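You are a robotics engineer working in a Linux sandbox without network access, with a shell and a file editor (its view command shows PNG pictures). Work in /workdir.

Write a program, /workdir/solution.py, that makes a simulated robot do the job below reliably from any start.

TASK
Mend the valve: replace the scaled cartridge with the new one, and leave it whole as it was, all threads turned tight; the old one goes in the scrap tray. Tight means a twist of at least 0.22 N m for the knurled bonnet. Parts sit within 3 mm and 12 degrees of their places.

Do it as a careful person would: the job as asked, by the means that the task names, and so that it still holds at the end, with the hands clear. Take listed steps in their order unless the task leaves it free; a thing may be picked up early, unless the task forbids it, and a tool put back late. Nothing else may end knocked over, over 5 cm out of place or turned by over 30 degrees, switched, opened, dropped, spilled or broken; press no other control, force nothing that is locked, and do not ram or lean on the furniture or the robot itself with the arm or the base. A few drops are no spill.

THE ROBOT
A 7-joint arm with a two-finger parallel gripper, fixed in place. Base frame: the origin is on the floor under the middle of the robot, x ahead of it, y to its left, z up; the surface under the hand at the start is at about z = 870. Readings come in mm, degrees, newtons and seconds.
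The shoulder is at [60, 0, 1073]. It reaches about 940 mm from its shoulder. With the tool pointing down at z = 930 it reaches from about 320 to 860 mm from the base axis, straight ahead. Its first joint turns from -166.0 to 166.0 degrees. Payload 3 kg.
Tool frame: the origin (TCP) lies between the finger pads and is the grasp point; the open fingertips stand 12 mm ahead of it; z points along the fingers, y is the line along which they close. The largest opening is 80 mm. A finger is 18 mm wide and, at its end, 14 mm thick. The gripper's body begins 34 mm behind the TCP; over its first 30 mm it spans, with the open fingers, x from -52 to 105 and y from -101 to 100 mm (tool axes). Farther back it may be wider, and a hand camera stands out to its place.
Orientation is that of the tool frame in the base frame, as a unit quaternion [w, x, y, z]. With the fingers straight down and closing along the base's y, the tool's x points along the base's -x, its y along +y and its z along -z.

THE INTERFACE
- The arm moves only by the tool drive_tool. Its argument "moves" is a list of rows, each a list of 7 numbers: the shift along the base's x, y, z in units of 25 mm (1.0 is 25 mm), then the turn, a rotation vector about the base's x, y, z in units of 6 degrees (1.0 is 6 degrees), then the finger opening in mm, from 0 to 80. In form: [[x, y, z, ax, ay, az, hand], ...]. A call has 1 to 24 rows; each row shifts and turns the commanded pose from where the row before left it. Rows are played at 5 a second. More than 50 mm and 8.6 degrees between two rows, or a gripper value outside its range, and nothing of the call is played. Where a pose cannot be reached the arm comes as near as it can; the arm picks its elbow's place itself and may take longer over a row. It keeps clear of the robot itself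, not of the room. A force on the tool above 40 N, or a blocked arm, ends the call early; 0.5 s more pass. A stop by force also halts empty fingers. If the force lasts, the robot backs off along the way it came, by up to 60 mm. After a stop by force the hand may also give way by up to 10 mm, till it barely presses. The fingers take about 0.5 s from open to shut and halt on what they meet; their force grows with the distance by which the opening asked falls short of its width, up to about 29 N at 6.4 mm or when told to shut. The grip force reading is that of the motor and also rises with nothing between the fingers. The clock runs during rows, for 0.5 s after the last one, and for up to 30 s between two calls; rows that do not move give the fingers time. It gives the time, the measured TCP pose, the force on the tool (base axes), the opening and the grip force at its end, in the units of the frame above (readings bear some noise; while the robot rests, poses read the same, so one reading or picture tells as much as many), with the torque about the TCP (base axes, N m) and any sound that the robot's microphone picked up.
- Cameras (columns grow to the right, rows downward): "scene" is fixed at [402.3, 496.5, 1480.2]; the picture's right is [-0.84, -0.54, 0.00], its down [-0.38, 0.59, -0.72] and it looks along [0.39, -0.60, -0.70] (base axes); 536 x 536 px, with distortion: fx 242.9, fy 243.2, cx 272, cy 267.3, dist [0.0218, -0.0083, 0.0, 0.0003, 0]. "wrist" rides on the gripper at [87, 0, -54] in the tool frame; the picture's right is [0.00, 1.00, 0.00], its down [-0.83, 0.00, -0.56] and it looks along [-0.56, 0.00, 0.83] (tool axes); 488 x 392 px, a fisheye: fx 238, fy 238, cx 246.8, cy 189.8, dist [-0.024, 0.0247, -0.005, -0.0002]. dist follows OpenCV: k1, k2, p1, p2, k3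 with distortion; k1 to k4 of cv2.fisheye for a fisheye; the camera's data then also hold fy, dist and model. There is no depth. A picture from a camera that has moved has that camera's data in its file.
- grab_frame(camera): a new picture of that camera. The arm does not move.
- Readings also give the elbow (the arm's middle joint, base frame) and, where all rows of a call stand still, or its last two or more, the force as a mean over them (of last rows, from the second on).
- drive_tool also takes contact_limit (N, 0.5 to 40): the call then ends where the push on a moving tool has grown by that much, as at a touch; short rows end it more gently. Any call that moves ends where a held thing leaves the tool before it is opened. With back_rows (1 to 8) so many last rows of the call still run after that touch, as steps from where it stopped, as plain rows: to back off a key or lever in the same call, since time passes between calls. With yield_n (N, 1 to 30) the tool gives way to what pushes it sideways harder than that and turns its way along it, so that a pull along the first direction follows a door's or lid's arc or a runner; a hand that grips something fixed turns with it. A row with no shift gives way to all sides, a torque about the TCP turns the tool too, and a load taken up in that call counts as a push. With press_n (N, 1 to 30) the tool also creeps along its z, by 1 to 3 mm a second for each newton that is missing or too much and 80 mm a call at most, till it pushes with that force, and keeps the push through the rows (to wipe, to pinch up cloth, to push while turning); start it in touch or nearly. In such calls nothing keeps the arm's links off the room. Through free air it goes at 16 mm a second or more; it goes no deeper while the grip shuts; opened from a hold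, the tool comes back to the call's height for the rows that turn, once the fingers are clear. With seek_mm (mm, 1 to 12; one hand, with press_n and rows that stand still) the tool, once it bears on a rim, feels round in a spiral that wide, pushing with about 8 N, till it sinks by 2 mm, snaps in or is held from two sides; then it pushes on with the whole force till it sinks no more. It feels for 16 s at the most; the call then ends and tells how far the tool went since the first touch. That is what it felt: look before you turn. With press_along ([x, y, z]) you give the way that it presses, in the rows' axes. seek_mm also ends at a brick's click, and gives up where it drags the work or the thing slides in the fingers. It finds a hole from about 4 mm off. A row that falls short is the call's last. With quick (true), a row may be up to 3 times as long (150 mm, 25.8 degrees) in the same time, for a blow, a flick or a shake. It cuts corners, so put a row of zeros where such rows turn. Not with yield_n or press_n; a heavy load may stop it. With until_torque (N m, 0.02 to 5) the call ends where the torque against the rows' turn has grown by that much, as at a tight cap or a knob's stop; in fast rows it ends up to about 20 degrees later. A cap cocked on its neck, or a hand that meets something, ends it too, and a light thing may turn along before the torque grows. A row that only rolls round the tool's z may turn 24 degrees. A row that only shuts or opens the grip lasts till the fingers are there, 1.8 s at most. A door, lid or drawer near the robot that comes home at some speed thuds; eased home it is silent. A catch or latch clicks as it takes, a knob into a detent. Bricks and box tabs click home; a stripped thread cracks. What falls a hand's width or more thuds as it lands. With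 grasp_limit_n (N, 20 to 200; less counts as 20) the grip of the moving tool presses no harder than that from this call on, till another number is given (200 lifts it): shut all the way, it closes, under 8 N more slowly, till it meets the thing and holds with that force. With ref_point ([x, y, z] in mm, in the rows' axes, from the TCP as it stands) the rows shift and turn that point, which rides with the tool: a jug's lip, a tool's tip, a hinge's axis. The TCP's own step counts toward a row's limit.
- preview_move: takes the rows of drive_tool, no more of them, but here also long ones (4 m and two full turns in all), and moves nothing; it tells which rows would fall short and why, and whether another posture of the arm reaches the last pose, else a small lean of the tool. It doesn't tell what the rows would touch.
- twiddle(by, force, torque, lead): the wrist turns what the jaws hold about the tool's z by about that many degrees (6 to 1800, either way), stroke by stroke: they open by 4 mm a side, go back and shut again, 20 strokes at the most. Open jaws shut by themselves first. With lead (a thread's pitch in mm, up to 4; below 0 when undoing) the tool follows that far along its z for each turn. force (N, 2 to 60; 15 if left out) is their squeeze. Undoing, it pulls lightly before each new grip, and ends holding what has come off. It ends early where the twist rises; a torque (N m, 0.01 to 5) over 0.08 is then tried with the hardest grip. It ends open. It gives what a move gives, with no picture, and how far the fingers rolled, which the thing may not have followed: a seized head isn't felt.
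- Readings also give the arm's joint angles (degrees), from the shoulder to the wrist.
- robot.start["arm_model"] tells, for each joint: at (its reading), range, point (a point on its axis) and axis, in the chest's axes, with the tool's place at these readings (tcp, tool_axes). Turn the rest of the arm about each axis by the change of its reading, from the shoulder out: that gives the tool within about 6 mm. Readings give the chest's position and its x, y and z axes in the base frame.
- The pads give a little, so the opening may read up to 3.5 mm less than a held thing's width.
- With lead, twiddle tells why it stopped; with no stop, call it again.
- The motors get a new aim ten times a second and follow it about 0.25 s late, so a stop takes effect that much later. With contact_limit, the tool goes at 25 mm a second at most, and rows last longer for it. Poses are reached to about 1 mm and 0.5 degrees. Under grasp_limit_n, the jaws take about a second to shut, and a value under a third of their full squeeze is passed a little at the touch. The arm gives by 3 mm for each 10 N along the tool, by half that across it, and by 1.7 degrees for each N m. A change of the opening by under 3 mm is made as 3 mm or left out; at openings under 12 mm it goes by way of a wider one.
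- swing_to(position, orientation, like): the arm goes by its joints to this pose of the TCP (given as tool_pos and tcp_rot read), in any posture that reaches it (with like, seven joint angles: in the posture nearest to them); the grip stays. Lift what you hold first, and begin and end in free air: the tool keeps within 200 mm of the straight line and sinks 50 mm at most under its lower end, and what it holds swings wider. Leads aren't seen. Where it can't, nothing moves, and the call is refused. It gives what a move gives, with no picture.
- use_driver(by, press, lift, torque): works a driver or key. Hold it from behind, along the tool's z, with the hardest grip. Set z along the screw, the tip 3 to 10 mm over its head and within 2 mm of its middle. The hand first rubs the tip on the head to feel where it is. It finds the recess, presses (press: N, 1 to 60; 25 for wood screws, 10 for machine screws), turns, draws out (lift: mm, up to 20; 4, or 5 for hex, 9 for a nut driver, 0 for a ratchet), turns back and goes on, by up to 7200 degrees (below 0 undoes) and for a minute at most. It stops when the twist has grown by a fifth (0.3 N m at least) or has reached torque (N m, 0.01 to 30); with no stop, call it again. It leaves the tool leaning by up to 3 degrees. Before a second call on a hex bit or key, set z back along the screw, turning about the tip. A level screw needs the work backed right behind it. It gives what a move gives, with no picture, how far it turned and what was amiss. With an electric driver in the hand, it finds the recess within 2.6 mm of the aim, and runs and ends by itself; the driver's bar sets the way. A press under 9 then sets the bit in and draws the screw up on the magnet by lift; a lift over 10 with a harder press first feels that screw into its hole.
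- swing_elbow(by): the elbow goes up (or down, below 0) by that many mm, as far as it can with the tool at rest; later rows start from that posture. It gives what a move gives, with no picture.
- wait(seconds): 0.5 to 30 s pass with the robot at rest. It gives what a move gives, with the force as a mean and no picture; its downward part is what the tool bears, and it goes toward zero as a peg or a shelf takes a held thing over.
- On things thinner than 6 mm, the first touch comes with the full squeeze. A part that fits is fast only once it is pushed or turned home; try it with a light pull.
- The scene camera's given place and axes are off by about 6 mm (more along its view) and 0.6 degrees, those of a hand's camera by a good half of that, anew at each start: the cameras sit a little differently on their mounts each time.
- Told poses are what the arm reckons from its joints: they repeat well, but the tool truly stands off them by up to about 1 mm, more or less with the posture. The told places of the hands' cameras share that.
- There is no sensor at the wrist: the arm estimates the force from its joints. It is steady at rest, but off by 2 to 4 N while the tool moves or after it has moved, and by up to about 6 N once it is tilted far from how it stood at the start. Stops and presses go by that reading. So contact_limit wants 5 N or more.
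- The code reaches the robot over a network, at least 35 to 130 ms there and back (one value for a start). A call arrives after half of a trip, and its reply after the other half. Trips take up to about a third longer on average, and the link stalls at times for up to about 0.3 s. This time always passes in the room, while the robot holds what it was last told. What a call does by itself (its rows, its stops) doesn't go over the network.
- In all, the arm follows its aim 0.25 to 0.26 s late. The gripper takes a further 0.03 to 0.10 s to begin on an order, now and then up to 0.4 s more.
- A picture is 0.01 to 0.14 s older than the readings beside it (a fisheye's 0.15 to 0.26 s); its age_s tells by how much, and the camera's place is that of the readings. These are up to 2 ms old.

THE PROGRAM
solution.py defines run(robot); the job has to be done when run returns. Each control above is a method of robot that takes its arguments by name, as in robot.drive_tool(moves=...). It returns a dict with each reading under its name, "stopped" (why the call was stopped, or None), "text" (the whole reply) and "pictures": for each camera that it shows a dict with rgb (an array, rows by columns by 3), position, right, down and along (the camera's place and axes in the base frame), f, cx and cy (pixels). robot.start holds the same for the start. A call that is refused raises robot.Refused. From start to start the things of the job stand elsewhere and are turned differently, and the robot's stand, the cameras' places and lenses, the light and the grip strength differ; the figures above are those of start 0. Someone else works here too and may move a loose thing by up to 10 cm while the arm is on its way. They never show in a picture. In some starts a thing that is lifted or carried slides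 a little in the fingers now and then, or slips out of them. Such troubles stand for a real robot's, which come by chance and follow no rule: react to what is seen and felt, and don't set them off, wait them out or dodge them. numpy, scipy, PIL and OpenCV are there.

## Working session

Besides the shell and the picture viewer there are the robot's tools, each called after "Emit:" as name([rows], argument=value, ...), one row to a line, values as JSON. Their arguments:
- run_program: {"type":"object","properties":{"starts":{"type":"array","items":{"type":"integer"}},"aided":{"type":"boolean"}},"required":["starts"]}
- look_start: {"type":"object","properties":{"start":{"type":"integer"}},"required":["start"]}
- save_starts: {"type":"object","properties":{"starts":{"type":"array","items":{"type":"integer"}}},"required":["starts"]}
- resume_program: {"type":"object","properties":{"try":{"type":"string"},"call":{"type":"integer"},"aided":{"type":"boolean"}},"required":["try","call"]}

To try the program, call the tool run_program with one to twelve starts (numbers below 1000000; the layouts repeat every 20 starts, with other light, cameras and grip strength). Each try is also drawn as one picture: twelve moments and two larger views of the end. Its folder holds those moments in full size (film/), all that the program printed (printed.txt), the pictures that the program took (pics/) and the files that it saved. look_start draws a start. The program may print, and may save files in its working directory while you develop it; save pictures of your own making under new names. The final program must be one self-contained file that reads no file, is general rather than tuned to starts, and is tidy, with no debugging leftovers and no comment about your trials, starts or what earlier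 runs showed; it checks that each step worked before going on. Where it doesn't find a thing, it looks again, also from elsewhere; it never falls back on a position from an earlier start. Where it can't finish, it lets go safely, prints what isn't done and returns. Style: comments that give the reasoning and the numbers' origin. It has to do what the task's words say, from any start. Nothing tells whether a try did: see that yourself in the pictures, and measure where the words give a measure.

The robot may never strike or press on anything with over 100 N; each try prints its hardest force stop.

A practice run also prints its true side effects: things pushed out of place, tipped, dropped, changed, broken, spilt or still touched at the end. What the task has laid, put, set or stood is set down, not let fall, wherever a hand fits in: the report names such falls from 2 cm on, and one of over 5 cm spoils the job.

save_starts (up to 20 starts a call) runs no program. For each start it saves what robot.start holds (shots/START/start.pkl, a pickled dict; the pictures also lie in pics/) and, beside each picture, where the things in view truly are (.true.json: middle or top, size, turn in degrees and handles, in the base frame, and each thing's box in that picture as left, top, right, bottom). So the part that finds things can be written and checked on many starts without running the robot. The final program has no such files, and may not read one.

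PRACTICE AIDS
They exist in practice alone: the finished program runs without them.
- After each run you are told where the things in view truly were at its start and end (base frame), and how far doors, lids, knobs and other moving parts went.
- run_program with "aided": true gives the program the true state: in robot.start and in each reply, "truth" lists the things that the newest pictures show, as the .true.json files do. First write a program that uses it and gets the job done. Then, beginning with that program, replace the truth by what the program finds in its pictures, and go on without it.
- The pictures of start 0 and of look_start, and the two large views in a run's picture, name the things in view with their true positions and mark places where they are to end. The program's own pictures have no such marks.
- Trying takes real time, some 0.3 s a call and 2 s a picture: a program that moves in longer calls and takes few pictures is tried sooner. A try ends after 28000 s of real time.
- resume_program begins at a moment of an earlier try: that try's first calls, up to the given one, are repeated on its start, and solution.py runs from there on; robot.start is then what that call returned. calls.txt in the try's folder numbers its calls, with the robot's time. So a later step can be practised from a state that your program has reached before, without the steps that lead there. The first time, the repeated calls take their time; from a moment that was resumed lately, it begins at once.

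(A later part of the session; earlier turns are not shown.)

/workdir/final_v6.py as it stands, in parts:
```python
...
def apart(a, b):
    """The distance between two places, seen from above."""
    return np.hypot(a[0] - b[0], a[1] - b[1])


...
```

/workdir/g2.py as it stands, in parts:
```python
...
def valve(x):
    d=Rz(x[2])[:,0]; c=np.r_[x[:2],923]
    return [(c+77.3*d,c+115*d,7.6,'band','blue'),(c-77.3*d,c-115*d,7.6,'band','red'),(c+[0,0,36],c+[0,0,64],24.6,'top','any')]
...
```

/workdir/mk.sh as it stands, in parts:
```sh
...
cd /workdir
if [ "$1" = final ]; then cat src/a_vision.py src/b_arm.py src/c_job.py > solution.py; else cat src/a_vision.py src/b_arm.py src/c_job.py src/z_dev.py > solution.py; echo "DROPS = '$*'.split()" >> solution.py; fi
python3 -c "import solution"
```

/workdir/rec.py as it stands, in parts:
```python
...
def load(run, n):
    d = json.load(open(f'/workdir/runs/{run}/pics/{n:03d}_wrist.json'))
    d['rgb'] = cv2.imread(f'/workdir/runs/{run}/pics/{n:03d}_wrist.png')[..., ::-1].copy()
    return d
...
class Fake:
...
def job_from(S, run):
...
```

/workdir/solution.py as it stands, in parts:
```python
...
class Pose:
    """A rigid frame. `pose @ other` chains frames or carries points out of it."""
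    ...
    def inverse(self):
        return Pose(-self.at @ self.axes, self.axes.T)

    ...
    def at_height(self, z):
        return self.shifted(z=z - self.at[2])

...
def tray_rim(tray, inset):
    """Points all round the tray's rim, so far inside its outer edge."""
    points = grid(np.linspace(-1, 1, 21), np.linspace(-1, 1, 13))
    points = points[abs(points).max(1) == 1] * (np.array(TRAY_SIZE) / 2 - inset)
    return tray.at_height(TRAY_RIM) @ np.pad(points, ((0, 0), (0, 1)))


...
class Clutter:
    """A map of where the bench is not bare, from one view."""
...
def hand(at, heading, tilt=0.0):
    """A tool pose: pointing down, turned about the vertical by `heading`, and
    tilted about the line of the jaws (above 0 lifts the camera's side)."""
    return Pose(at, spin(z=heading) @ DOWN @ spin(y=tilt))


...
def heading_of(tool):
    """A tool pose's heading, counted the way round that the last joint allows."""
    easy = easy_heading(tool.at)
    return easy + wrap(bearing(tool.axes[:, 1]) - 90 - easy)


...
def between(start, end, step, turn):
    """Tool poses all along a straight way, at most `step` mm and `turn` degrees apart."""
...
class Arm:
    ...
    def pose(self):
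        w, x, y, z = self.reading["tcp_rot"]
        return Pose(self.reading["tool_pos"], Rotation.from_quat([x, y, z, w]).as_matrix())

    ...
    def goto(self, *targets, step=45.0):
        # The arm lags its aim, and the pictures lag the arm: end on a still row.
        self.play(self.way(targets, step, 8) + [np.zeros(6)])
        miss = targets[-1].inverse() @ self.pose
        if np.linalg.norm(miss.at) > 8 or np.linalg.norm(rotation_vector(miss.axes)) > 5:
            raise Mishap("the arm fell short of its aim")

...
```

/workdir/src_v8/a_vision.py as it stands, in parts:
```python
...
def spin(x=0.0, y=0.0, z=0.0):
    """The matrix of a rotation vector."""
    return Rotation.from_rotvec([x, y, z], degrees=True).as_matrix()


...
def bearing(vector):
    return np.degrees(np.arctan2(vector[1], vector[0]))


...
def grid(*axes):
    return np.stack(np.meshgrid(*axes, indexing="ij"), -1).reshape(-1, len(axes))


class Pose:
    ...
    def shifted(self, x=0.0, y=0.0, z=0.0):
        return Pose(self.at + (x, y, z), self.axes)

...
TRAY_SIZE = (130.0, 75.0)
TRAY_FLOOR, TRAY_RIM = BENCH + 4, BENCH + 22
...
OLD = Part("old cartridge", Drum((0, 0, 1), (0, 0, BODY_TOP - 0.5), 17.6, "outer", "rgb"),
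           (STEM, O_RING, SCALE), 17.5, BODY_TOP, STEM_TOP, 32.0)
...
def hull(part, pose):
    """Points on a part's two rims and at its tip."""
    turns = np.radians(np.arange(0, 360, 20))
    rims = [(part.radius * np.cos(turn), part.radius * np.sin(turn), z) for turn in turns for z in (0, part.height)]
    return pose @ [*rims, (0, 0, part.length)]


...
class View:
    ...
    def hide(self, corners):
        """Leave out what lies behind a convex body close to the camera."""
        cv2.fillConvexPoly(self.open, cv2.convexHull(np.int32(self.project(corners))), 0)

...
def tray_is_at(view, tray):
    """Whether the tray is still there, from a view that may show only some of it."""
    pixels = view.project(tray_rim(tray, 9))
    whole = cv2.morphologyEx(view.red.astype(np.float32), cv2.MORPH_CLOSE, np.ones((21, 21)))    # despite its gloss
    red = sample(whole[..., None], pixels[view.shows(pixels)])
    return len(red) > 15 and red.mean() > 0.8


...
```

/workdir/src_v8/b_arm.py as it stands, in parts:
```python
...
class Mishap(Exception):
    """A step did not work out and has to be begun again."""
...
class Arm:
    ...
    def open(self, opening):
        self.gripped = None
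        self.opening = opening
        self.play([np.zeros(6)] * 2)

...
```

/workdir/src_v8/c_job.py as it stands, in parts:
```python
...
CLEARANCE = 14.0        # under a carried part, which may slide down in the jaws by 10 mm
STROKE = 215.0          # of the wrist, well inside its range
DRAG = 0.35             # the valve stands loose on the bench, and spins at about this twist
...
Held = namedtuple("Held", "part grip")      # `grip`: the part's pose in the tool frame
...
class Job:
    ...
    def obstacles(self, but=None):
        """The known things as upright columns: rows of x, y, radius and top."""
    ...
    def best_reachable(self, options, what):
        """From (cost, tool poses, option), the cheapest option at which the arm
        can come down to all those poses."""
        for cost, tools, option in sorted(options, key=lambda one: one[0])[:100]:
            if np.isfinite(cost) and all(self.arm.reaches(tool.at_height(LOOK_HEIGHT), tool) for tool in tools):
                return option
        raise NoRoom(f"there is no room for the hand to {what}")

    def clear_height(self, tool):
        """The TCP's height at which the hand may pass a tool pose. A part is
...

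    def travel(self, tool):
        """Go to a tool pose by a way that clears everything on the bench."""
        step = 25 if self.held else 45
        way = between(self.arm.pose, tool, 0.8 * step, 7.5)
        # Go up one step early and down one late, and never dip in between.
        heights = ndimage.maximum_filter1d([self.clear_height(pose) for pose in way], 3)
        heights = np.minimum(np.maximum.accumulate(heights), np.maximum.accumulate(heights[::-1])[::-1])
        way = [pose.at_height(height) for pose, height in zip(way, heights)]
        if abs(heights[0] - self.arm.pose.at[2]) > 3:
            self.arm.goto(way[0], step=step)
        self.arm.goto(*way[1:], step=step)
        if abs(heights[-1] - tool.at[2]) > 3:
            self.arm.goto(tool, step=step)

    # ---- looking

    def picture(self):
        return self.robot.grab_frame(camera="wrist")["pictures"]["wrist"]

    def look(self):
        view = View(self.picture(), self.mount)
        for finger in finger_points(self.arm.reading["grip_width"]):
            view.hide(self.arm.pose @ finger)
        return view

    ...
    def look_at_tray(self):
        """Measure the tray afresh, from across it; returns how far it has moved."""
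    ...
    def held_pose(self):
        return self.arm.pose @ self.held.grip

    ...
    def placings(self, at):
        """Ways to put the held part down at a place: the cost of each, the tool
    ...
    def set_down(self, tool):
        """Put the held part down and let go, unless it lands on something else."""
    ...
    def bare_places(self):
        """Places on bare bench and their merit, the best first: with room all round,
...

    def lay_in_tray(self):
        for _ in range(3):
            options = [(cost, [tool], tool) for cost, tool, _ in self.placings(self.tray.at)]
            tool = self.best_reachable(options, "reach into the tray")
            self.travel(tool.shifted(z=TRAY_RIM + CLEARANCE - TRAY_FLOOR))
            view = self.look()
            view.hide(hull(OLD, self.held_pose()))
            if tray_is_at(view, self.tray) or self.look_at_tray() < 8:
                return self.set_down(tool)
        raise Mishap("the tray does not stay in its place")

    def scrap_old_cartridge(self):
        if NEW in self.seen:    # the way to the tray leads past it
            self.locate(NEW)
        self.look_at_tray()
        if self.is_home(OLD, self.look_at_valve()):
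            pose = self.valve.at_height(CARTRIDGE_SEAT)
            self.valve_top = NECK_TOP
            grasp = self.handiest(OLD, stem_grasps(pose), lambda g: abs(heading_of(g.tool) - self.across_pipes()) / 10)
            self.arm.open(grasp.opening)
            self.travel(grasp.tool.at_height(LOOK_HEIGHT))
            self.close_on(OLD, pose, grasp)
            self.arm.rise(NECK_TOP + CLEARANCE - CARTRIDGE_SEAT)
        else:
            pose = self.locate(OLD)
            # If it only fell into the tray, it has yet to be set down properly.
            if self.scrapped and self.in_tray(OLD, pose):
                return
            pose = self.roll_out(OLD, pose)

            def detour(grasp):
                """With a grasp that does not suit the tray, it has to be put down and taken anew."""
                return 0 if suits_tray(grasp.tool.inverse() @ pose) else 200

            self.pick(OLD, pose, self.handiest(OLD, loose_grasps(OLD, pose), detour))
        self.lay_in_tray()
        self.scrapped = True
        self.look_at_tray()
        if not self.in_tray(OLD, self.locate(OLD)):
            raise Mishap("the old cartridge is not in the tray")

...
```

View /tmp/sheet_061_start297.png

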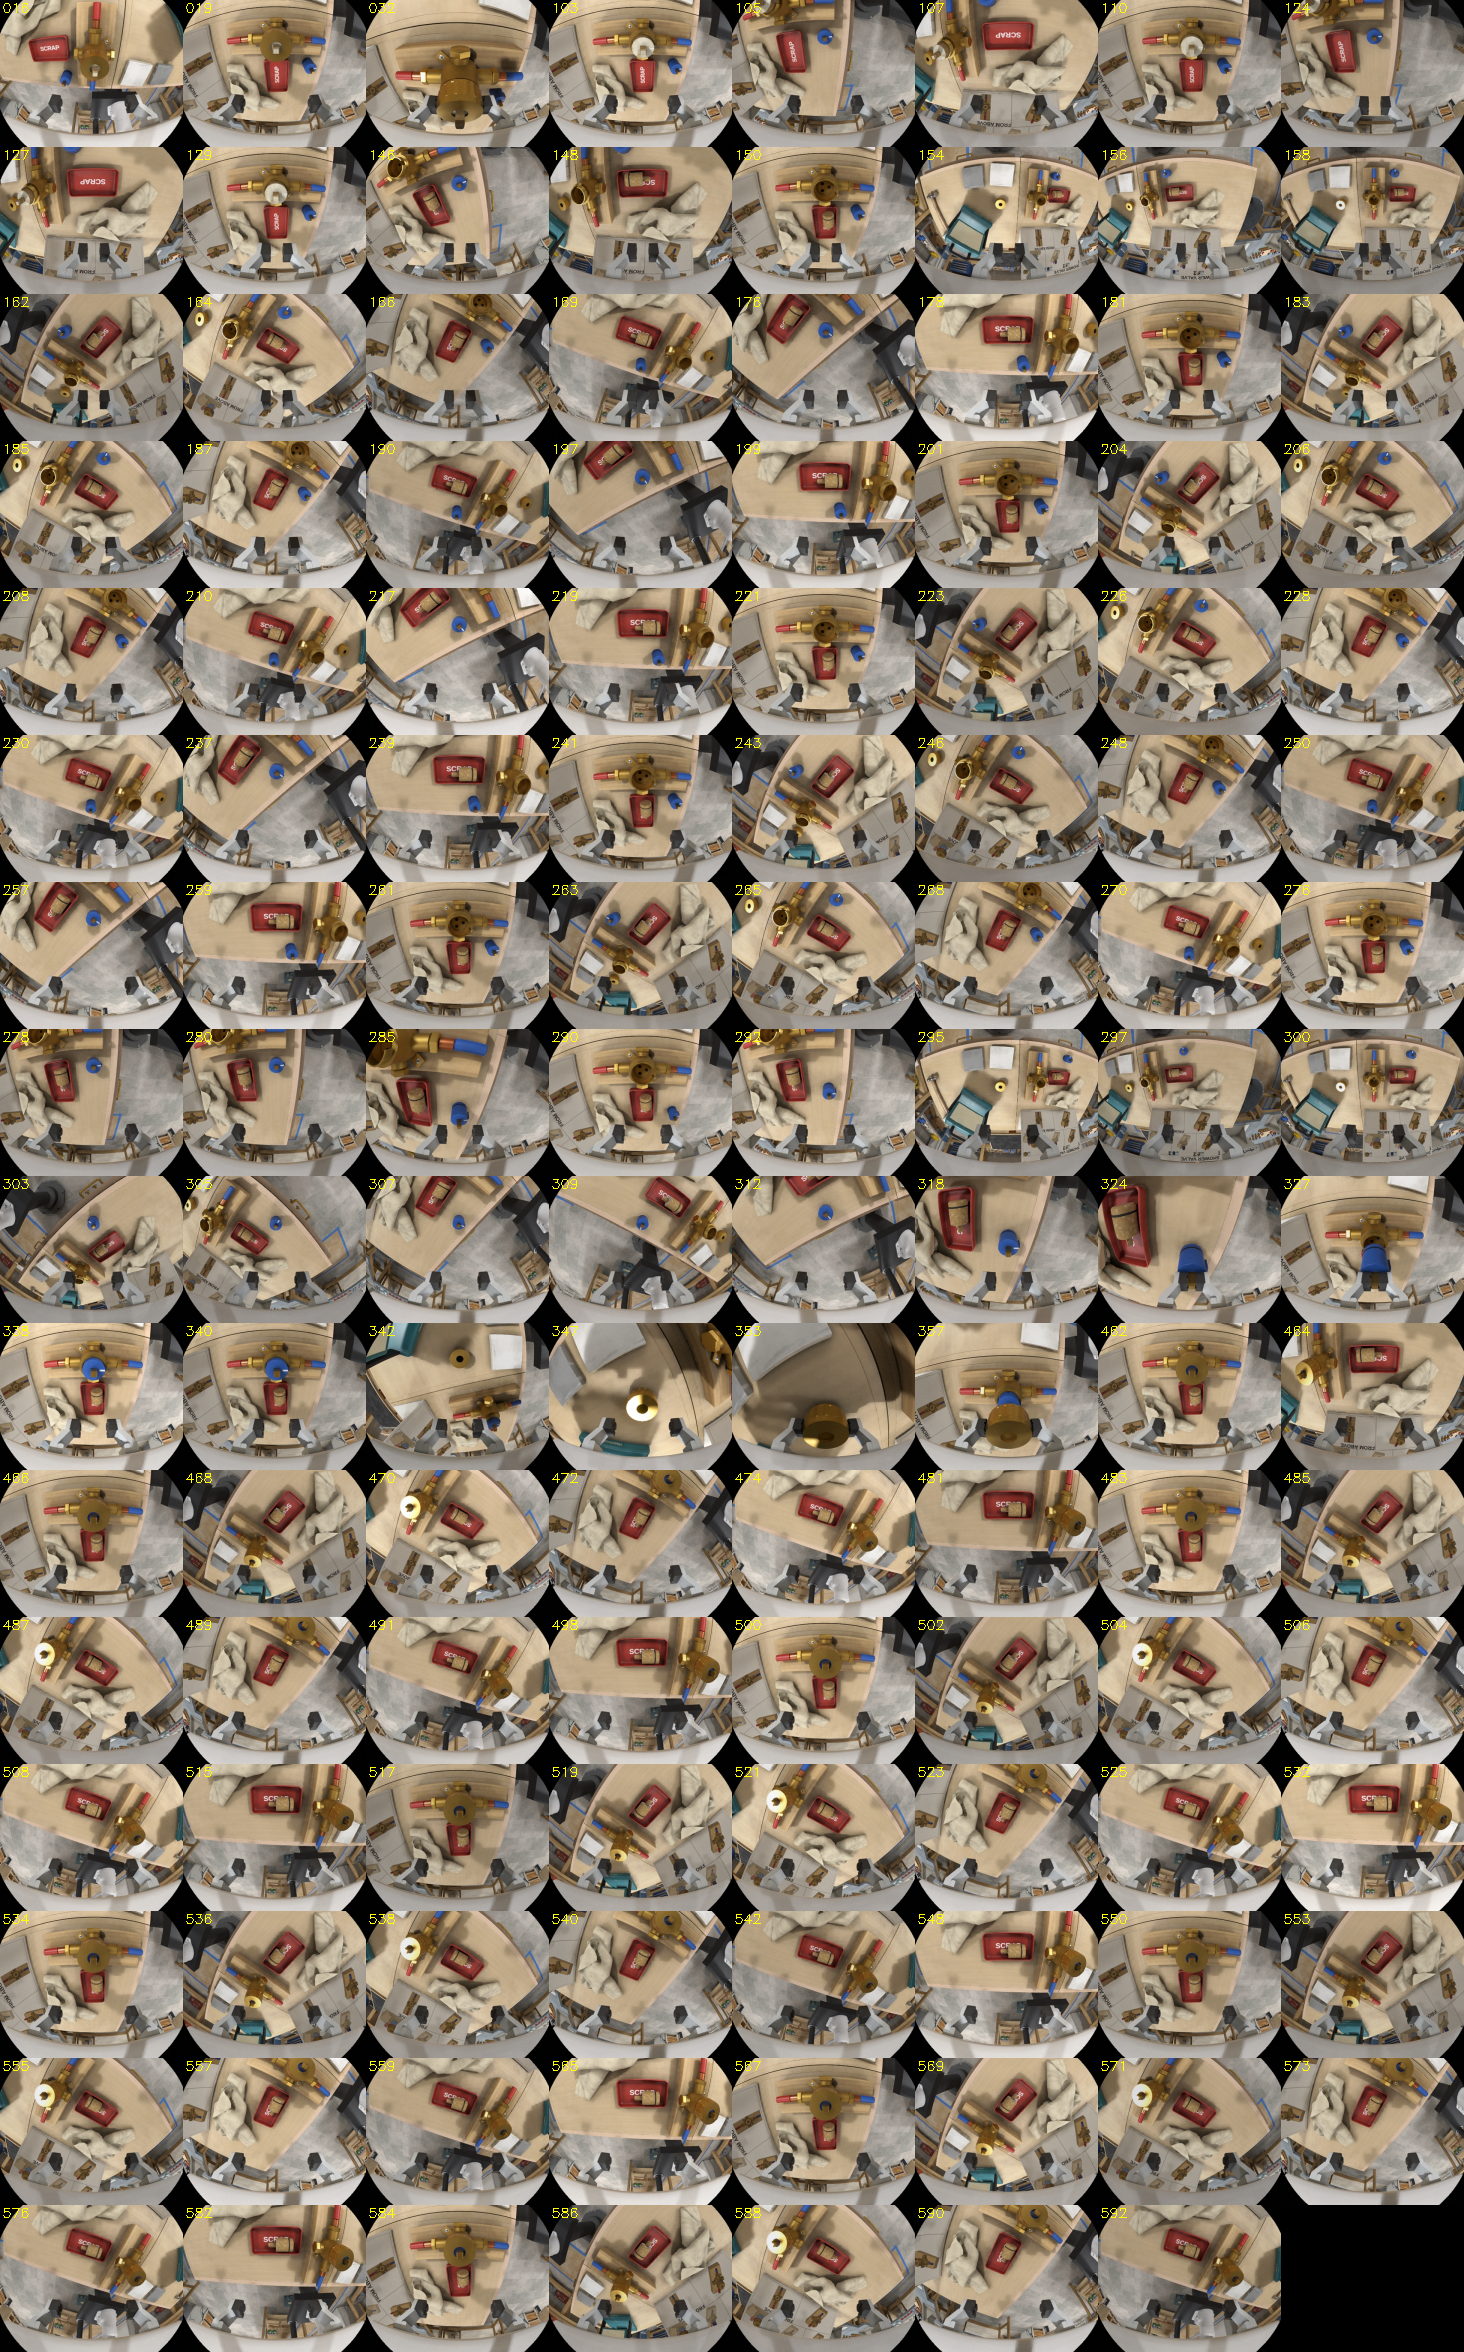

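```bash
cd /workdir && python3 - <<'EOF'
import json,glob,numpy as np
for run in ('061_start295',):
    for f in sorted(glob.glob(f'runs/{run}/pics/*wrist*.json'))[-9:]:
        d=json.load(open(f)); r=d['right']
        print(f[-14:], np.round(d['position']), round(np.degrees(np.arctan2(r[1],r[0]))-90))
EOF
python3 - <<'EOF'
import pickle,glob,json,numpy as np
for s in range(20):
    fs=glob.glob(f'/workdir/runs/06[1]_start{280+s}')+glob.glob(f'/workdir/runs/054_start{280+s}')
    print(s, fs)
EOF
sed -n '/^class Clutter/,/^def leads/p' src/a_vision.py; cat rec.py
```

```text
153_wrist.json [383. 427. 986.] -5
157_wrist.json [ 517.  275. 1096.] 0
168_wrist.json [ 605.  228. 1113.] 90
170_wrist.json [ 605.  229. 1113.] -270
173_wrist.json [ 697.  100. 1113.] 90
178_wrist.json [637. 206. 997.] -45
185_wrist.json [635. 206. 950.] -45
188_wrist.json [ 604.  188. 1087.] 90
296_wrist.json [ 606.  228. 1112.] -270
0 ['/workdir/runs/054_start280']
1 ['/workdir/runs/054_start281']
2 ['/workdir/runs/054_start282']
3 ['/workdir/runs/054_start283']
4 ['/workdir/runs/054_start284']
5 ['/workdir/runs/054_start285']
6 ['/workdir/runs/054_start286']
7 ['/workdir/runs/054_start287']
8 ['/workdir/runs/054_start288']
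9 ['/workdir/runs/054_start289']
10 ['/workdir/runs/061_start290']
11 ['/workdir/runs/061_start291']
12 ['/workdir/runs/061_start292']
13 ['/workdir/runs/061_start293']
14 ['/workdir/runs/061_start294']
15 ['/workdir/runs/061_start295']
16 ['/workdir/runs/061_start296']
17 ['/workdir/runs/061_start297']
18 ['/workdir/runs/061_start298']
19 ['/workdir/runs/061_start299']
class Clutter:
    """A map of where the bench is not bare, from one view."""

    CELL = 4.0

    def __init__(self, view, centre):
        steps = np.arange(-440, 441, self.CELL)
        self.corner = centre[:2] + steps[0]
        self.places = grid(steps + centre[0], steps + centre[1], [BENCH]).reshape(len(steps), len(steps), 3)
        pixels = view.project(self.places)
        # The tint does not depend on light and shade; the median wipes out
        # grain and thin lines such as joints in the top.
        colour = cv2.medianBlur(sample(view.rgb, pixels), 5) + 8
        tint = np.log(colour[..., 0] / colour[..., 2])
        # Most of what lies round the valve is bench, so that gives the bench's tint.
        tint -= np.median(tint[np.linalg.norm(self.places - centre, axis=-1) < 200])
        # Stone, cloth and paper are greyer than wood, but so is wood in glare.
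        self.map = (tint < np.where(colour[..., 0] > 255, -0.22, -0.10)) | (tint > 0.18) | ~view.shows(pixels)
        # The tray and the new cartridge are kept track of by themselves.
        tracked = cv2.dilate((view.blue | view.red).astype(np.float32), np.ones((7, 7)))
        self.map &= sample(tracked[..., None], pixels)[..., 0] < 0.5
        # A patch over 130 mm wide is the floor if it lies on the robot's side. Else it
        # is hidden by something tall, like the lamp, which gets a berth of 35 mm.
        cores = self.distances(~ndimage.binary_fill_holes(self.map)) > 65
        behind = self.places[..., 0] > centre[0]
        self.tall = self.distances(cores & behind) < 65 + 35
        self.floor = self.distances(cores & ~behind) < 65 + self.CELL

    def distances(self, cells):
        """For each place of the map, its distance from the nearest of some cells."""
        return ndimage.distance_transform_edt(~cells) * self.CELL

    def cells(self, points):
        return tuple(np.clip(np.int32((points[:, :2] - self.corner) / self.CELL + 0.5), 0, len(self.map) - 1).T)

    def under(self, points, tall=False):
        """Which of the points lie over clutter, or over tall clutter."""
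        cells = self.cells(points)
        return self.tall[cells] if tall else self.map[cells] & ~self.floor[cells]

    def mark(self, place, radius):
        self.map |= apart(self.places.T, place).T < radius
"""Rebuild a Job's state from the pictures of a try (development only)."""
import json, glob, os, cv2, numpy as np
def load(run, n):
    d = json.load(open(f'/workdir/runs/{run}/pics/{n:03d}_wrist.json'))
    d['rgb'] = cv2.imread(f'/workdir/runs/{run}/pics/{n:03d}_wrist.png')[..., ::-1].copy()
    return d
def numbers(run):
    return sorted(int(os.path.basename(f)[:3]) for f in glob.glob(f'/workdir/runs/{run}/pics/*_wrist.png'))[1:]
def tool_of(S, pic):
    cam = S.Pose(pic['position'], np.array([pic[k] for k in ('right', 'down', 'along')]).T)
    a = np.radians(34.0)
    mount = S.Pose((87, 0, -54), np.array([[0, 1, 0], [-np.cos(a), 0, -np.sin(a)], [-np.sin(a), 0, np.cos(a)]]).T)
    return cam @ mount.inverse()
def view(S, job, run, n, w=30):
    pic = load(run, n); v = S.View(pic, job.mount); t = tool_of(S, pic)
    for f in S.finger_points(w): v.hide(t @ f)
    return v
class Fake:
    Refused = RuntimeError
    start = dict(tcp_rot=[0, 0, 1, 0], tool_pos=[500, 0, 1200], grip_width=80)
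    def preview_move(self, moves): return ''
def job_from(S, run):
    job = S.Job(Fake()); it = iter(numbers(run))
    job.picture = lambda: load(run, next(it))
    job.go_high = job.travel = job.arm.goto = lambda *a: None
    job.look = lambda: S.View(job.picture(), job.mount)
    S.Job.get_bearings(job)
    for k in ('picture', 'go_high', 'travel', 'look'): delattr(job, k)
    return job
```

```bash
cd /workdir && cat > t50.py <<'EOF'
import importlib.util, sys, pickle, glob, numpy as np, rec, cv2
spec = importlib.util.spec_from_file_location('S', 'final_v6.py'); S = importlib.util.module_from_spec(spec); sys.modules['S'] = S; spec.loader.exec_module(S)
out = {}
for s in range(20):
    run = (glob.glob(f'runs/061_start{280+s}') + glob.glob(f'runs/054_start{280+s}'))[0][5:]
    job = rec.job_from(S, run)
    P = lambda p: (p.at, p.axes)
    out[s] = dict(valve=P(job.valve), tray=P(job.tray), new=P(job.seen[S.NEW]), clutter=dict(job.clutter.__dict__))
    print(s, np.round(job.valve.at), np.round(job.tray.at), round(job.tray.yaw), np.round(job.seen[S.NEW].at), round(S.apart(job.valve.at, job.tray.at)))
pickle.dump(out, open('layouts.pkl', 'wb'))
EOF
time python3 t50.py
```

```text
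0 [655. 175. 870.] [658. 311. 874.] 71 [545. 295. 870.] 135
1 [605. 175. 870.] [505. 425. 874.] 98 [630. 365. 870.] 269
2 [605. 225. 870.] [507. 468. 874.] 96 [530. 330. 870.] 262
3 [604. 226. 870.] [499. 505. 874.] 96 [474. 366. 870.] 298
4 [654. 225. 870.] [543. 439. 874.] 89 [609. 330. 870.] 241
5 [605. 224. 870.] [519. 461. 874.] 68 [530. 314. 870.] 252
6 [705. 226. 870.] [621. 494. 874.] 74 [685. 311. 870.] 281
7 [605. 175. 870.] [497. 405. 874.] 89 [505. 280. 870.] 253
8 [605.  75. 870.] [517. 294. 874.] 81 [470. 185. 870.] 236
9 [555. 176. 870.] [471. 422. 874.] 97 [460. 291. 870.] 260
10 [605. 224. 870.] [529. 458. 874.] 102 [510. 349. 870.] 246
11 [505. 226. 870.] [421. 476. 874.] 93 [420. 331. 870.] 264
12 [604. 125. 870.] [557. 311. 874.] 87 [449. 260. 870.] 192
13 [606. 127. 870.] [502. 382. 874.] 91 [521. 242. 870.] 276
14 [554. 175. 870.] [466. 422. 874.] 81 [459. 260. 870.] 262
15 [605. 275. 870.] [577. 423. 874.] 57 [470. 420. 870.] 151
16 [555. 175. 870.] [504. 371. 874.] 90 [405. 335. 870.] 202
17 [554. 226. 870.] [550. 362. 874.] 91 [454. 311. 870.] 136
18 [655. 125. 870.] [557. 403. 874.] 96 [655. 310. 870.] 294
19 [654. 126. 870.] [572. 391. 874.] 101 [564. 226. 870.] 277
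real	0m47.180s
user	0m43.839s
sys	0m1.594s
```

```bash
cd /workdir && python3 - <<'EOF'
import re
p='src/c_job.py'; s=open(p).read()
old=s[s.index('    def travel(self, tool):'):s.index('    # ---- looking')]
new='''    def way_over(self, start, end):
        """Tool poses between two, at heights that clear everything on the bench."""
        way = between(start, end, 20 if self.held else 36, 7.5)
        # Go up one step early and down one late, and never dip in between.
        heights = ndimage.maximum_filter1d([self.clear_height(pose) for pose in way], 3)
        heights = np.minimum(np.maximum.accumulate(heights), np.maximum.accumulate(heights[::-1])[::-1])
        return [pose.at_height(height) for pose, height in zip(way, heights)]

    def travel(self, tool):
        """Go to a tool pose by a way that clears everything on the bench."""
        step = 25 if self.held else 45
        way = self.way_over(self.arm.pose, tool)
        if abs(way[0].at[2] - self.arm.pose.at[2]) > 3:
            self.arm.goto(way[0], step=step)
        self.arm.goto(*way[1:], step=step)
        if abs(way[-1].at[2] - tool.at[2]) > 3:
            self.arm.goto(tool, step=step)

'''
s=s.replace(old,new)
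open(p,'w').write(s)
EOF
./mk.sh final; cat > t51.py <<'EOF'
import pickle, numpy as np, rec, cv2, sys
import solution as S
L = pickle.load(open('layouts.pkl', 'rb'))
def make(s):
    d = L[s]; job = S.Job(rec.Fake())
    job.valve = job.axis = S.Pose(*d['valve']); job.tray = S.Pose(*d['tray']); job.seen[S.NEW] = S.Pose(*d['new'])
    job.clutter = S.Clutter.__new__(S.Clutter); job.clutter.__dict__.update(d['clutter'])
    job.seen[S.BONNET] = S.Pose(job.valve.at + (90, -128, 0))
    job.valve_top = S.NECK_TOP
    t = S.hand(job.valve.at_height(S.NECK_TOP + 14 + 55.5).at, 90)
    from scipy.spatial.transform import Rotation
    q = Rotation.from_matrix(t.axes).as_quat()
    job.arm.reading = dict(tool_pos=t.at, tcp_rot=[q[3], *q[:3]], grip_width=8.3)
    job.held = S.Held(S.OLD, S.Pose((0, 0, 55.5), S.DOWN))
    return job
if __name__ == '__main__':
  for s in range(20):
    job = make(s)
    cost, tool, _ = min(job.placings(job.tray.at), key=lambda o: o[0])
    way = job.way_over(job.arm.pose, tool)
    rim = S.tray_rim(job.tray, 0)
    out = []
    for p in way:
        foot = (p @ job.held.grip).at
        x, y, _ = abs(job.tray.inverse() @ foot)
        d = np.hypot(max(x - 65, 0), max(y - 37.5, 0))
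        out.append(f'{d:.0f}:{foot[2]-874:.0f}')
    print(s, f'h{S.heading_of(tool):.0f} l{180-tool.lean:.0f}', ' '.join(out))
EOF
python3 t51.py
```

```text
Traceback (most recent call last):
  File "/workdir/t51.py", line 19, in <module>
    cost, tool, _ = min(job.placings(job.tray.at), key=lambda o: o[0])
                    ~~~^^^^^^^^^^^^^^^^^^^^^^^^^^^^^^^^^^^^^^^^^^^^^^^
  File "/workdir/solution.py", line 1211, in placings
    cost = self.awkwardness(tool, self.arm.gripped + 12, part, points + shift)
                                  ~~~~~~~~~~~~~~~~~^~~~
TypeError: unsupported operand type(s) for +: 'NoneType' and 'int'
```

```bash
cd /workdir && sed -i 's/    job.held = S.Held/    job.arm.gripped = 8.3; job.held = S.Held/' t51.py && python3 t51.py
```

```text
0 h60 l0 64:116 50:116 36:116 21:116 7:116 0:116 0:80 0:32 0:32 0:32
1 h90 l0 198:116 180:116 162:116 144:116 127:116 109:80 91:48 74:32 57:32 39:32 22:32 5:32 0:32 0:32 0:32 0:32
2 h90 l0 190:116 172:116 155:116 138:116 120:116 103:80 86:71 69:71 52:71 36:71 19:71 2:32 0:32 0:32 0:32 0:32
3 h90 l0 226:116 208:116 189:116 171:116 152:116 134:80 115:32 97:32 79:32 61:32 43:32 25:32 7:32 0:32 0:32 0:32 0:32
4 h90 l0 166:116 148:116 131:116 114:116 97:116 80:80 63:71 45:71 28:71 11:71 0:71 0:32 0:32 0:32 0:32
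5 h90 l0 179:116 161:116 143:116 126:116 108:116 90:80 72:71 55:71 38:71 22:71 10:32 0:32 0:32 0:32 0:32
6 h90 l0 206:116 189:116 171:116 153:116 136:116 118:80 101:71 83:71 66:71 48:71 31:32 14:32 1:32 0:32 0:32 0:32 0:32
7 h90 l0 179:116 160:116 142:116 124:116 106:116 88:80 70:71 52:71 34:71 16:71 0:71 0:32 0:32 0:32 0:32
8 h90 l0 161:116 144:116 127:116 110:116 93:116 77:80 60:48 43:32 26:32 9:32 0:32 0:32 0:32 0:32 0:32
9 h90 l0 191:116 174:116 156:116 139:116 122:116 105:80 88:71 71:71 54:71 37:71 20:32 3:32 0:32 0:32 0:32 0:32
10 h90 l0 180:116 162:116 145:116 127:116 110:116 92:80 75:71 57:71 40:71 22:71 5:71 0:32 0:32 0:32 0:32
11 h90 l0 192:116 175:116 157:116 140:116 122:116 105:80 88:71 71:71 54:71 37:71 20:32 3:32 0:32 0:32 0:32 0:32
12 h90 l0 120:116 104:116 89:116 73:116 57:116 42:80 27:80 11:32 0:32 0:32 0:32 0:32 0:32
13 h90 l0 202:116 184:116 165:116 147:116 129:116 110:80 92:71 74:71 56:71 38:71 21:71 4:32 0:32 0:32 0:32 0:32
14 h90 l0 187:116 169:116 152:116 134:116 117:116 100:80 82:48 65:32 47:32 30:32 12:32 0:32 0:32 0:32 0:32 0:32
15 h90 l0 80:116 65:116 51:116 37:116 25:116 14:116 4:80 0:32 0:32 0:32 0:32
16 h90 l0 131:116 115:116 98:116 82:116 65:116 49:80 33:80 17:32 0:32 0:32 0:32 0:32 0:32
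17 h60 l0 71:116 56:116 40:116 25:116 10:116 0:116 0:80 0:32 0:32 0:32
18 h90 l0 223:116 205:116 187:116 168:116 150:116 132:80 114:32 96:32 78:32 60:32 42:32 24:32 6:32 0:32 0:32 0:32 0:32
19 h75 l0 211:116 194:116 176:116 159:116 142:116 125:80 107:48 90:32 73:32 56:32 38:32 21:32 4:32 0:32 0:32 0:32 0:32
```

```bash
cd /workdir && python3 - <<'EOF'
p='src/c_job.py'; s=open(p).read()
old=s[s.index('    def lay_in_tray(self):'):s.index('    def scrap_old_cartridge(self):')]
new='''    def carry_to_tray(self, tool):
        """Bring the held part to a tool pose just over the tray.

        If the straight way is still high where it nears the tray, the part first
        comes down over bare bench. A fall into the tray is to be a short one,
        as the hand has little room in there to make up for it.
        """
        def cost(via):
            way = self.way_over(self.arm.pose, via) + self.way_over(via, tool)
            feet = self.tray.inverse() @ [(pose @ self.held.grip).at for pose in way]
            beside = np.linalg.norm(np.maximum(abs(feet[:, :2]) - np.array(TRAY_SIZE) / 2, 0), axis=1)
            return len(way) + np.sum(np.maximum(feet[:, 2] - SHORT_FALL, 0) * np.clip(1 - beside / SCATTER, 0, 1)) / 4

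        vias = [tool] + [tool.shifted(*(place - self.tray.at)[:2]) for place, _ in self.bare_places()]
        vias = [via.at_height(self.clear_height(via)) for via in vias]
        via = self.best_reachable([(cost(via), [via], via) for via in vias], "get to the tray")
        if apart(via.at, tool.at) > 1:
            self.travel(via)
        self.travel(tool)

    def lay_in_tray(self):
        for _ in range(3):
            options = [(cost, [tool], tool) for cost, tool, _ in self.placings(self.tray.at)]
            tool = self.best_reachable(options, "reach into the tray")
            self.carry_to_tray(tool.shifted(z=TRAY_RIM + CLEARANCE - TRAY_FLOOR))
            view = self.look()
            view.hide(hull(OLD, self.held_pose()))
            if tray_is_at(view, self.tray) or self.look_at_tray() < 8:
                return self.set_down(tool)
        raise Mishap("the tray does not stay in its place")

'''
s=s.replace(old,new)
s=s.replace('''STROKE = 215.0 ''','''SHORT_FALL = 45.0       # the task allows for 50 mm
SCATTER = 60.0          # a falling part may tumble on by its own length
STROKE = 215.0 ''')
open(p,'w').write(s)
EOF
./mk.sh final; cat > t52.py <<'EOF'
from t51 import *
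import time
ims=[]
for s in range(20):
    job = make(s)
    cost, tool, _ = min(job.placings(job.tray.at), key=lambda o: o[0])
    tool = tool.shifted(z=32)
    ts = []; job.travel = ts.append
    t0=time.time(); job.carry_to_tray(tool); dt=time.time()-t0
    way = []; a = job.arm.pose
    for t in ts: way += job.way_over(a, t); a = t
    out = []
    im = np.full((221,221,3), 230, np.uint8); im[job.clutter.map] = 150; im[job.clutter.floor]=90
    im = cv2.resize(im, None, fx=3, fy=3, interpolation=0)
    px = lambda p: (int((p[1]-job.clutter.corner[1])*.75), int((p[0]-job.clutter.corner[0])*.75))
    for x,y,r,_ in job.obstacles(): cv2.circle(im, px((x,y)), int(r*.75), (0,120,160), -1)
    for p in way:
        foot = (p @ job.held.grip).at
        x, y, _ = abs(job.tray.inverse() @ foot)
        d = np.hypot(max(x - 65, 0), max(y - 37.5, 0))
        out.append(f'{d:.0f}:{foot[2]-874:.0f}')
        cv2.circle(im, px(foot), 3, (0,0,255) if foot[2]>925 else (0,150,0), -1)
    ims.append(im[170:490, 280:600].copy()); cv2.putText(ims[-1], str(s), (5,20), 0, .7, (0,0,0), 2)
    print(s, f'{dt:.1f}s', len(ts), ' '.join(out))
cv2.imwrite('/tmp/routes.png', np.vstack([np.hstack(ims[i:i+5]) for i in range(0,20,5)]))
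EOF
python3 t52.py
```

```text
0 1.4s 2 64:116 71:116 80:116 92:116 105:116 119:80 133:80 148:80 164:48 179:48 179:48 160:80 142:80 123:80 104:80 86:80 67:80 50:80 35:80 20:80 6:70 0:32 0:32 0:32
1 1.8s 2 198:116 182:116 165:116 149:116 134:116 118:80 103:48 87:32 72:32 72:32 52:32 33:32 13:32 0:32 0:32 0:32 0:32
2 1.4s 2 190:116 176:116 161:116 148:116 134:116 120:116 107:80 95:32 95:32 76:32 57:32 38:32 19:32 1:32 0:32 0:32 0:32 0:32
3 1.8s 1 226:116 208:116 189:116 171:116 152:116 134:80 115:32 97:32 79:32 61:32 43:32 25:32 7:32 0:32 0:32 0:32 0:32
4 1.3s 2 166:116 150:116 134:116 119:116 104:116 91:80 79:80 69:71 63:71 60:71 58:32 58:32 42:32 26:32 10:32 0:32 0:32 0:32
5 1.3s 2 179:116 164:116 149:116 134:116 120:116 106:80 93:80 81:32 72:32 64:32 64:32 47:32 30:32 13:32 0:32 0:32 0:32
6 1.2s 2 206:116 190:116 175:116 159:116 144:116 130:80 116:80 103:71 91:71 91:32 73:32 54:32 38:32 23:32 8:32 0:32 0:32 0:32
7 1.9s 2 179:116 164:116 149:116 134:116 119:116 105:116 90:80 76:32 76:32 58:32 39:32 21:32 6:32 0:32 0:32 0:32 0:32
8 1.8s 1 161:116 143:116 125:116 106:116 88:116 70:80 52:32 34:32 16:32 0:32 0:32 0:32 0:32 0:32
9 2.1s 2 191:116 175:116 159:116 142:116 126:116 110:80 94:80 78:32 62:32 46:32 46:32 28:32 9:32 0:32 0:32 0:32 0:32
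10 1.6s 2 180:116 165:116 151:116 137:116 123:116 108:116 94:80 80:80 66:32 66:32 47:32 28:32 10:32 0:32 0:32 0:32 0:32
11 2.3s 2 192:116 177:116 161:116 147:116 132:116 118:80 105:80 94:32 83:32 83:32 64:32 45:32 26:32 11:32 0:32 0:32 0:32 0:32
12 1.4s 2 120:116 108:116 96:116 84:116 73:116 61:116 50:80 38:48 38:32 21:32 4:32 0:32 0:32 0:32 0:32
13 2.1s 2 202:116 186:116 170:116 154:116 138:116 123:80 107:80 92:32 78:32 65:32 65:32 46:32 27:32 11:32 0:32 0:32 0:32 0:32
14 2.1s 1 187:116 168:116 149:116 131:116 112:116 93:80 75:32 56:32 37:32 19:32 1:32 0:32 0:32 0:32 0:32
15 1.3s 2 80:116 75:116 73:116 73:116 75:116 77:116 80:80 82:48 84:48 84:32 67:32 50:32 32:32 15:32 0:32 0:32 0:32
16 1.7s 2 131:116 118:116 104:116 91:116 78:116 66:116 55:80 46:32 46:32 27:32 10:32 0:32 0:32 0:32 0:32
17 1.5s 2 71:116 70:116 69:116 70:116 74:164 82:164 92:164 104:164 117:179 131:210 145:210 145:210 131:210 116:178 101:164 87:164 73:164 59:164 47:164 35:164 23:48 11:32 0:32 0:32 0:32 0:32
18 1.4s 1 223:116 205:116 187:116 168:116 150:116 132:80 114:32 96:32 78:32 60:32 42:32 24:32 6:32 0:32 0:32 0:32 0:32
19 1.5s 2 211:116 193:116 176:116 158:116 141:116 123:80 106:32 88:32 71:32 53:32 53:32 33:32 14:32 0:32 0:32 0:32 0:32
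```

View /tmp/routes.png

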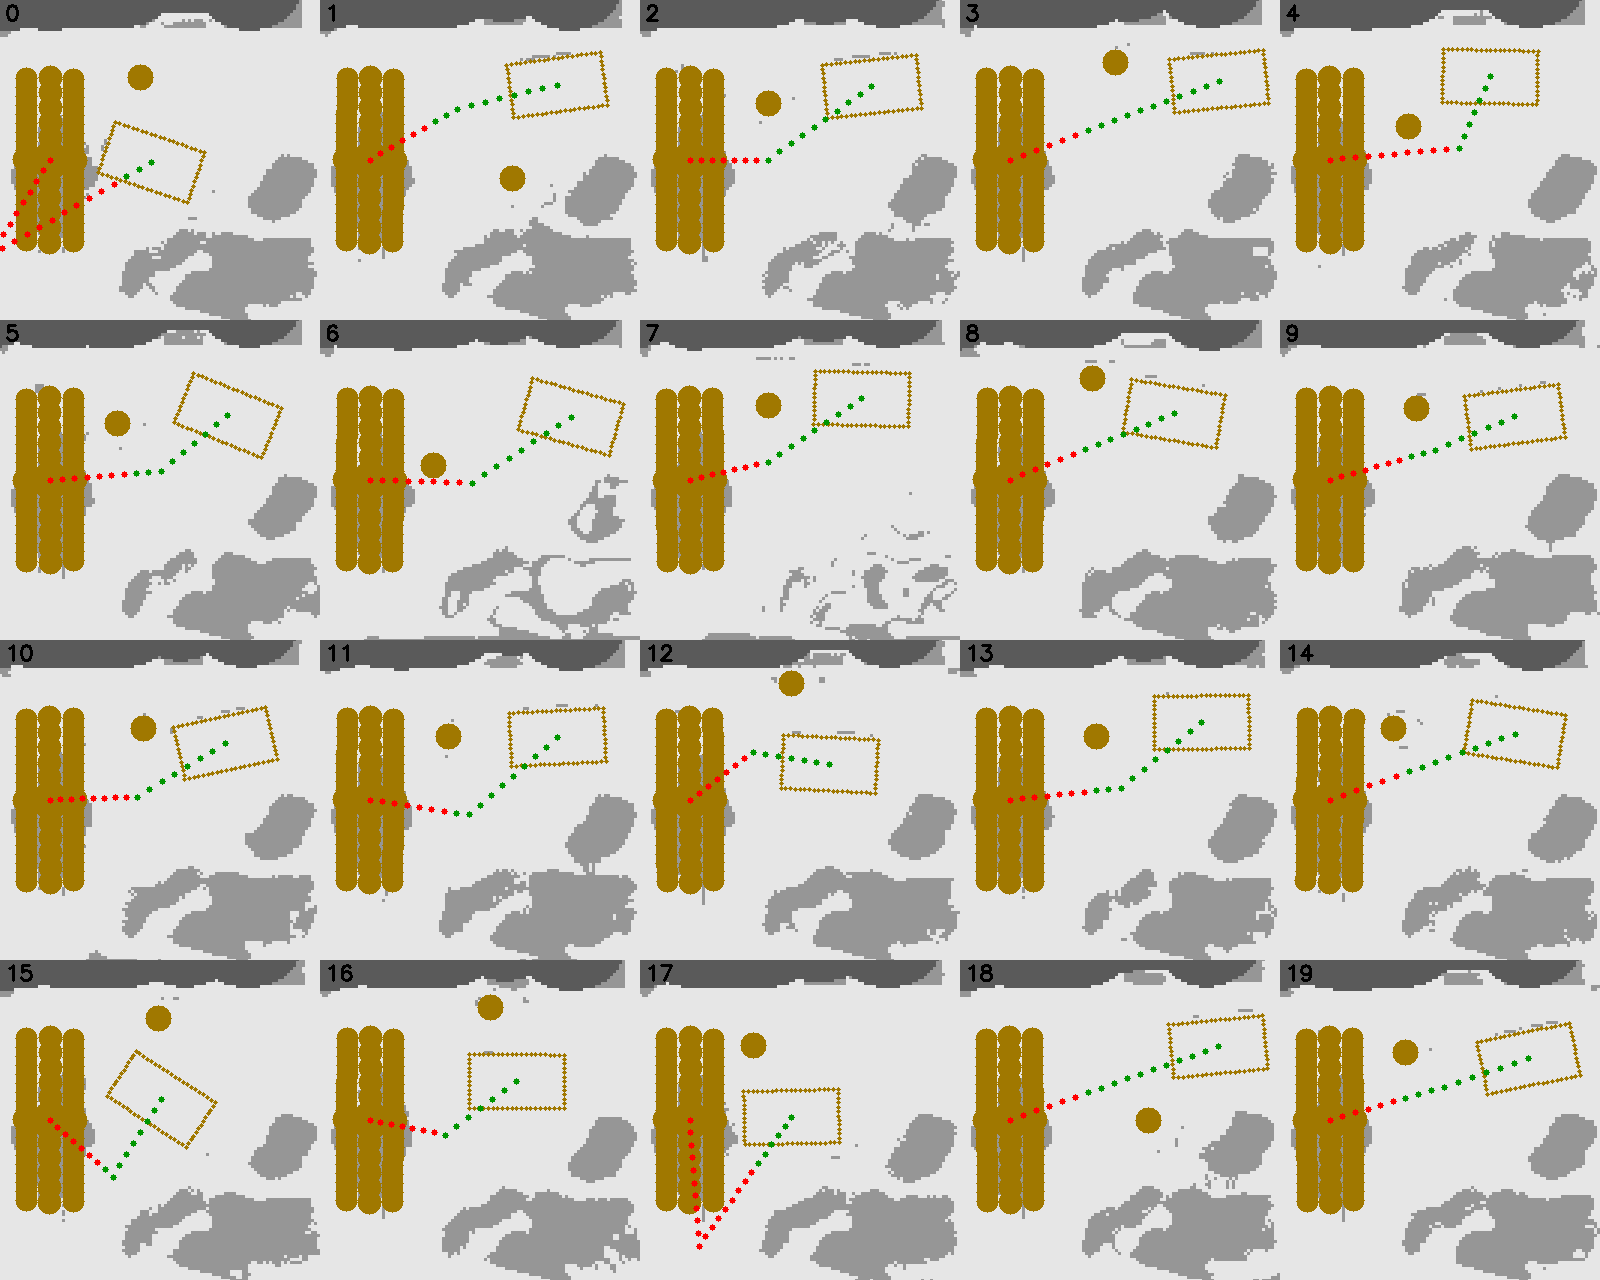

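```bash
cd /workdir && python3 - <<'EOF'
p='src/c_job.py'; s=open(p).read()
old=s[s.index('    def carry_to_tray(self, tool):'):s.index('    def lay_in_tray(self):')]
new='''    def carry_to_tray(self, tool):
        """Bring the held part to a tool pose just over the tray.

        If the straight way is still high where it nears the tray, it gets a
        bend, so as to come down beside it. What falls from high up into the
        tray knocks it about, and the hand has little room there to take it again.
        """
        start = self.arm.pose

        def cost(bend):
            way = self.way_over(start, bend) + self.way_over(bend, tool)
            feet = self.tray.inverse() @ [(pose @ self.held.grip).at for pose in way]
            beside = np.linalg.norm(np.maximum(abs(feet[:, :2]) - np.array(TRAY_SIZE) / 2, 0), axis=1)
            # Each step counts for more when it is high, and far more when also near the tray.
            high = np.maximum(feet[:, 2] / SHORT_FALL - 1, 0)
            return np.sum(1 + high * (1 + 10 * np.maximum(1 - beside / SCATTER, 0)))

        bends = [tool] + [Pose(start.at + spin(z=bearing(tool.at - start.at) + turn) @ (distance, 0, 0), tool.axes)
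                          for turn, distance in grid(range(-60, 61, 10), range(90, 151, 20))]
        bends = [bend.at_height(self.clear_height(bend)) for bend in bends]
        bend = self.best_reachable([(cost(bend), [bend], bend) for bend in bends], "get to the tray")
        if apart(bend.at, tool.at) > 1:
            self.travel(bend)
        self.travel(tool)

'''
s=s.replace(old,new)
open(p,'w').write(s)
EOF
./mk.sh final; python3 t52.py
```

```text
0 1.4s 2 64:116 53:116 47:116 46:116 53:116 64:80 64:80 49:80 35:48 20:48 6:48 0:32 0:32 0:32
1 1.7s 2 198:116 182:116 165:116 149:116 133:116 117:80 101:80 85:32 70:32 70:32 50:32 31:32 12:32 0:32 0:32 0:32 0:32
2 1.4s 2 190:116 174:116 158:116 143:116 128:116 113:80 98:80 85:32 72:32 72:32 53:32 35:32 17:32 3:32 0:32 0:32 0:32 0:32
3 1.5s 1 226:116 208:116 189:116 171:116 152:116 134:80 115:32 97:32 79:32 61:32 43:32 25:32 7:32 0:32 0:32 0:32 0:32
4 1.3s 2 166:116 150:116 135:116 120:116 106:116 92:80 80:71 69:71 58:71 47:32 47:32 28:32 10:32 0:32 0:32 0:32 0:32
5 1.3s 2 179:116 165:116 150:116 137:116 123:116 111:80 100:80 90:32 82:32 82:32 65:32 48:32 31:32 14:32 0:32 0:32 0:32
6 1.4s 2 206:116 188:116 170:116 152:116 135:116 117:80 100:71 100:71 81:71 62:71 44:32 26:32 12:32 0:32 0:32 0:32 0:32
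7 1.3s 2 179:116 163:116 148:116 133:116 119:116 105:80 92:80 80:32 69:32 69:32 51:32 33:32 19:32 5:32 0:32 0:32 0:32
8 1.3s 1 161:116 143:116 125:116 106:116 88:116 70:80 52:32 34:32 16:32 0:32 0:32 0:32 0:32 0:32
9 1.4s 2 191:116 175:116 158:116 142:116 126:116 110:80 94:80 77:32 61:32 61:32 43:32 24:32 7:32 0:32 0:32 0:32 0:32
10 1.4s 2 180:116 163:116 147:116 131:116 115:116 99:80 82:80 66:32 50:32 50:32 31:32 12:32 0:32 0:32 0:32 0:32
11 1.3s 2 192:116 176:116 160:116 143:116 127:116 111:80 95:80 79:32 63:32 63:32 44:32 24:32 6:32 0:32 0:32 0:32 0:32
12 1.2s 2 120:116 107:116 94:116 81:116 69:116 56:116 44:48 31:48 31:32 12:32 0:32 0:32 0:32 0:32
13 1.4s 2 202:116 187:116 171:116 156:116 141:116 126:80 112:80 99:32 86:32 86:32 66:32 47:32 27:32 11:32 0:32 0:32 0:32 0:32
14 1.4s 1 187:116 168:116 149:116 131:116 112:116 93:80 75:32 56:32 37:32 19:32 1:32 0:32 0:32 0:32 0:32
15 1.1s 2 80:116 71:116 65:116 63:116 62:116 61:80 60:70 59:32 59:32 59:32 39:32 20:32 1:32 0:32 0:32
16 1.2s 2 131:116 117:116 104:116 91:116 77:116 64:80 51:48 37:48 24:32 24:32 6:32 0:32 0:32 0:32 0:32
17 1.1s 2 71:116 61:116 51:116 42:116 33:116 30:116 34:80 34:48 20:48 9:48 0:32 0:32 0:32 0:32
18 1.4s 1 223:116 205:116 187:116 168:116 150:116 132:80 114:32 96:32 78:32 60:32 42:32 24:32 6:32 0:32 0:32 0:32 0:32
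19 1.4s 1 211:116 192:116 174:116 156:116 137:116 119:80 101:32 82:32 64:32 45:32 27:32 9:32 0:32 0:32 0:32 0:32
```

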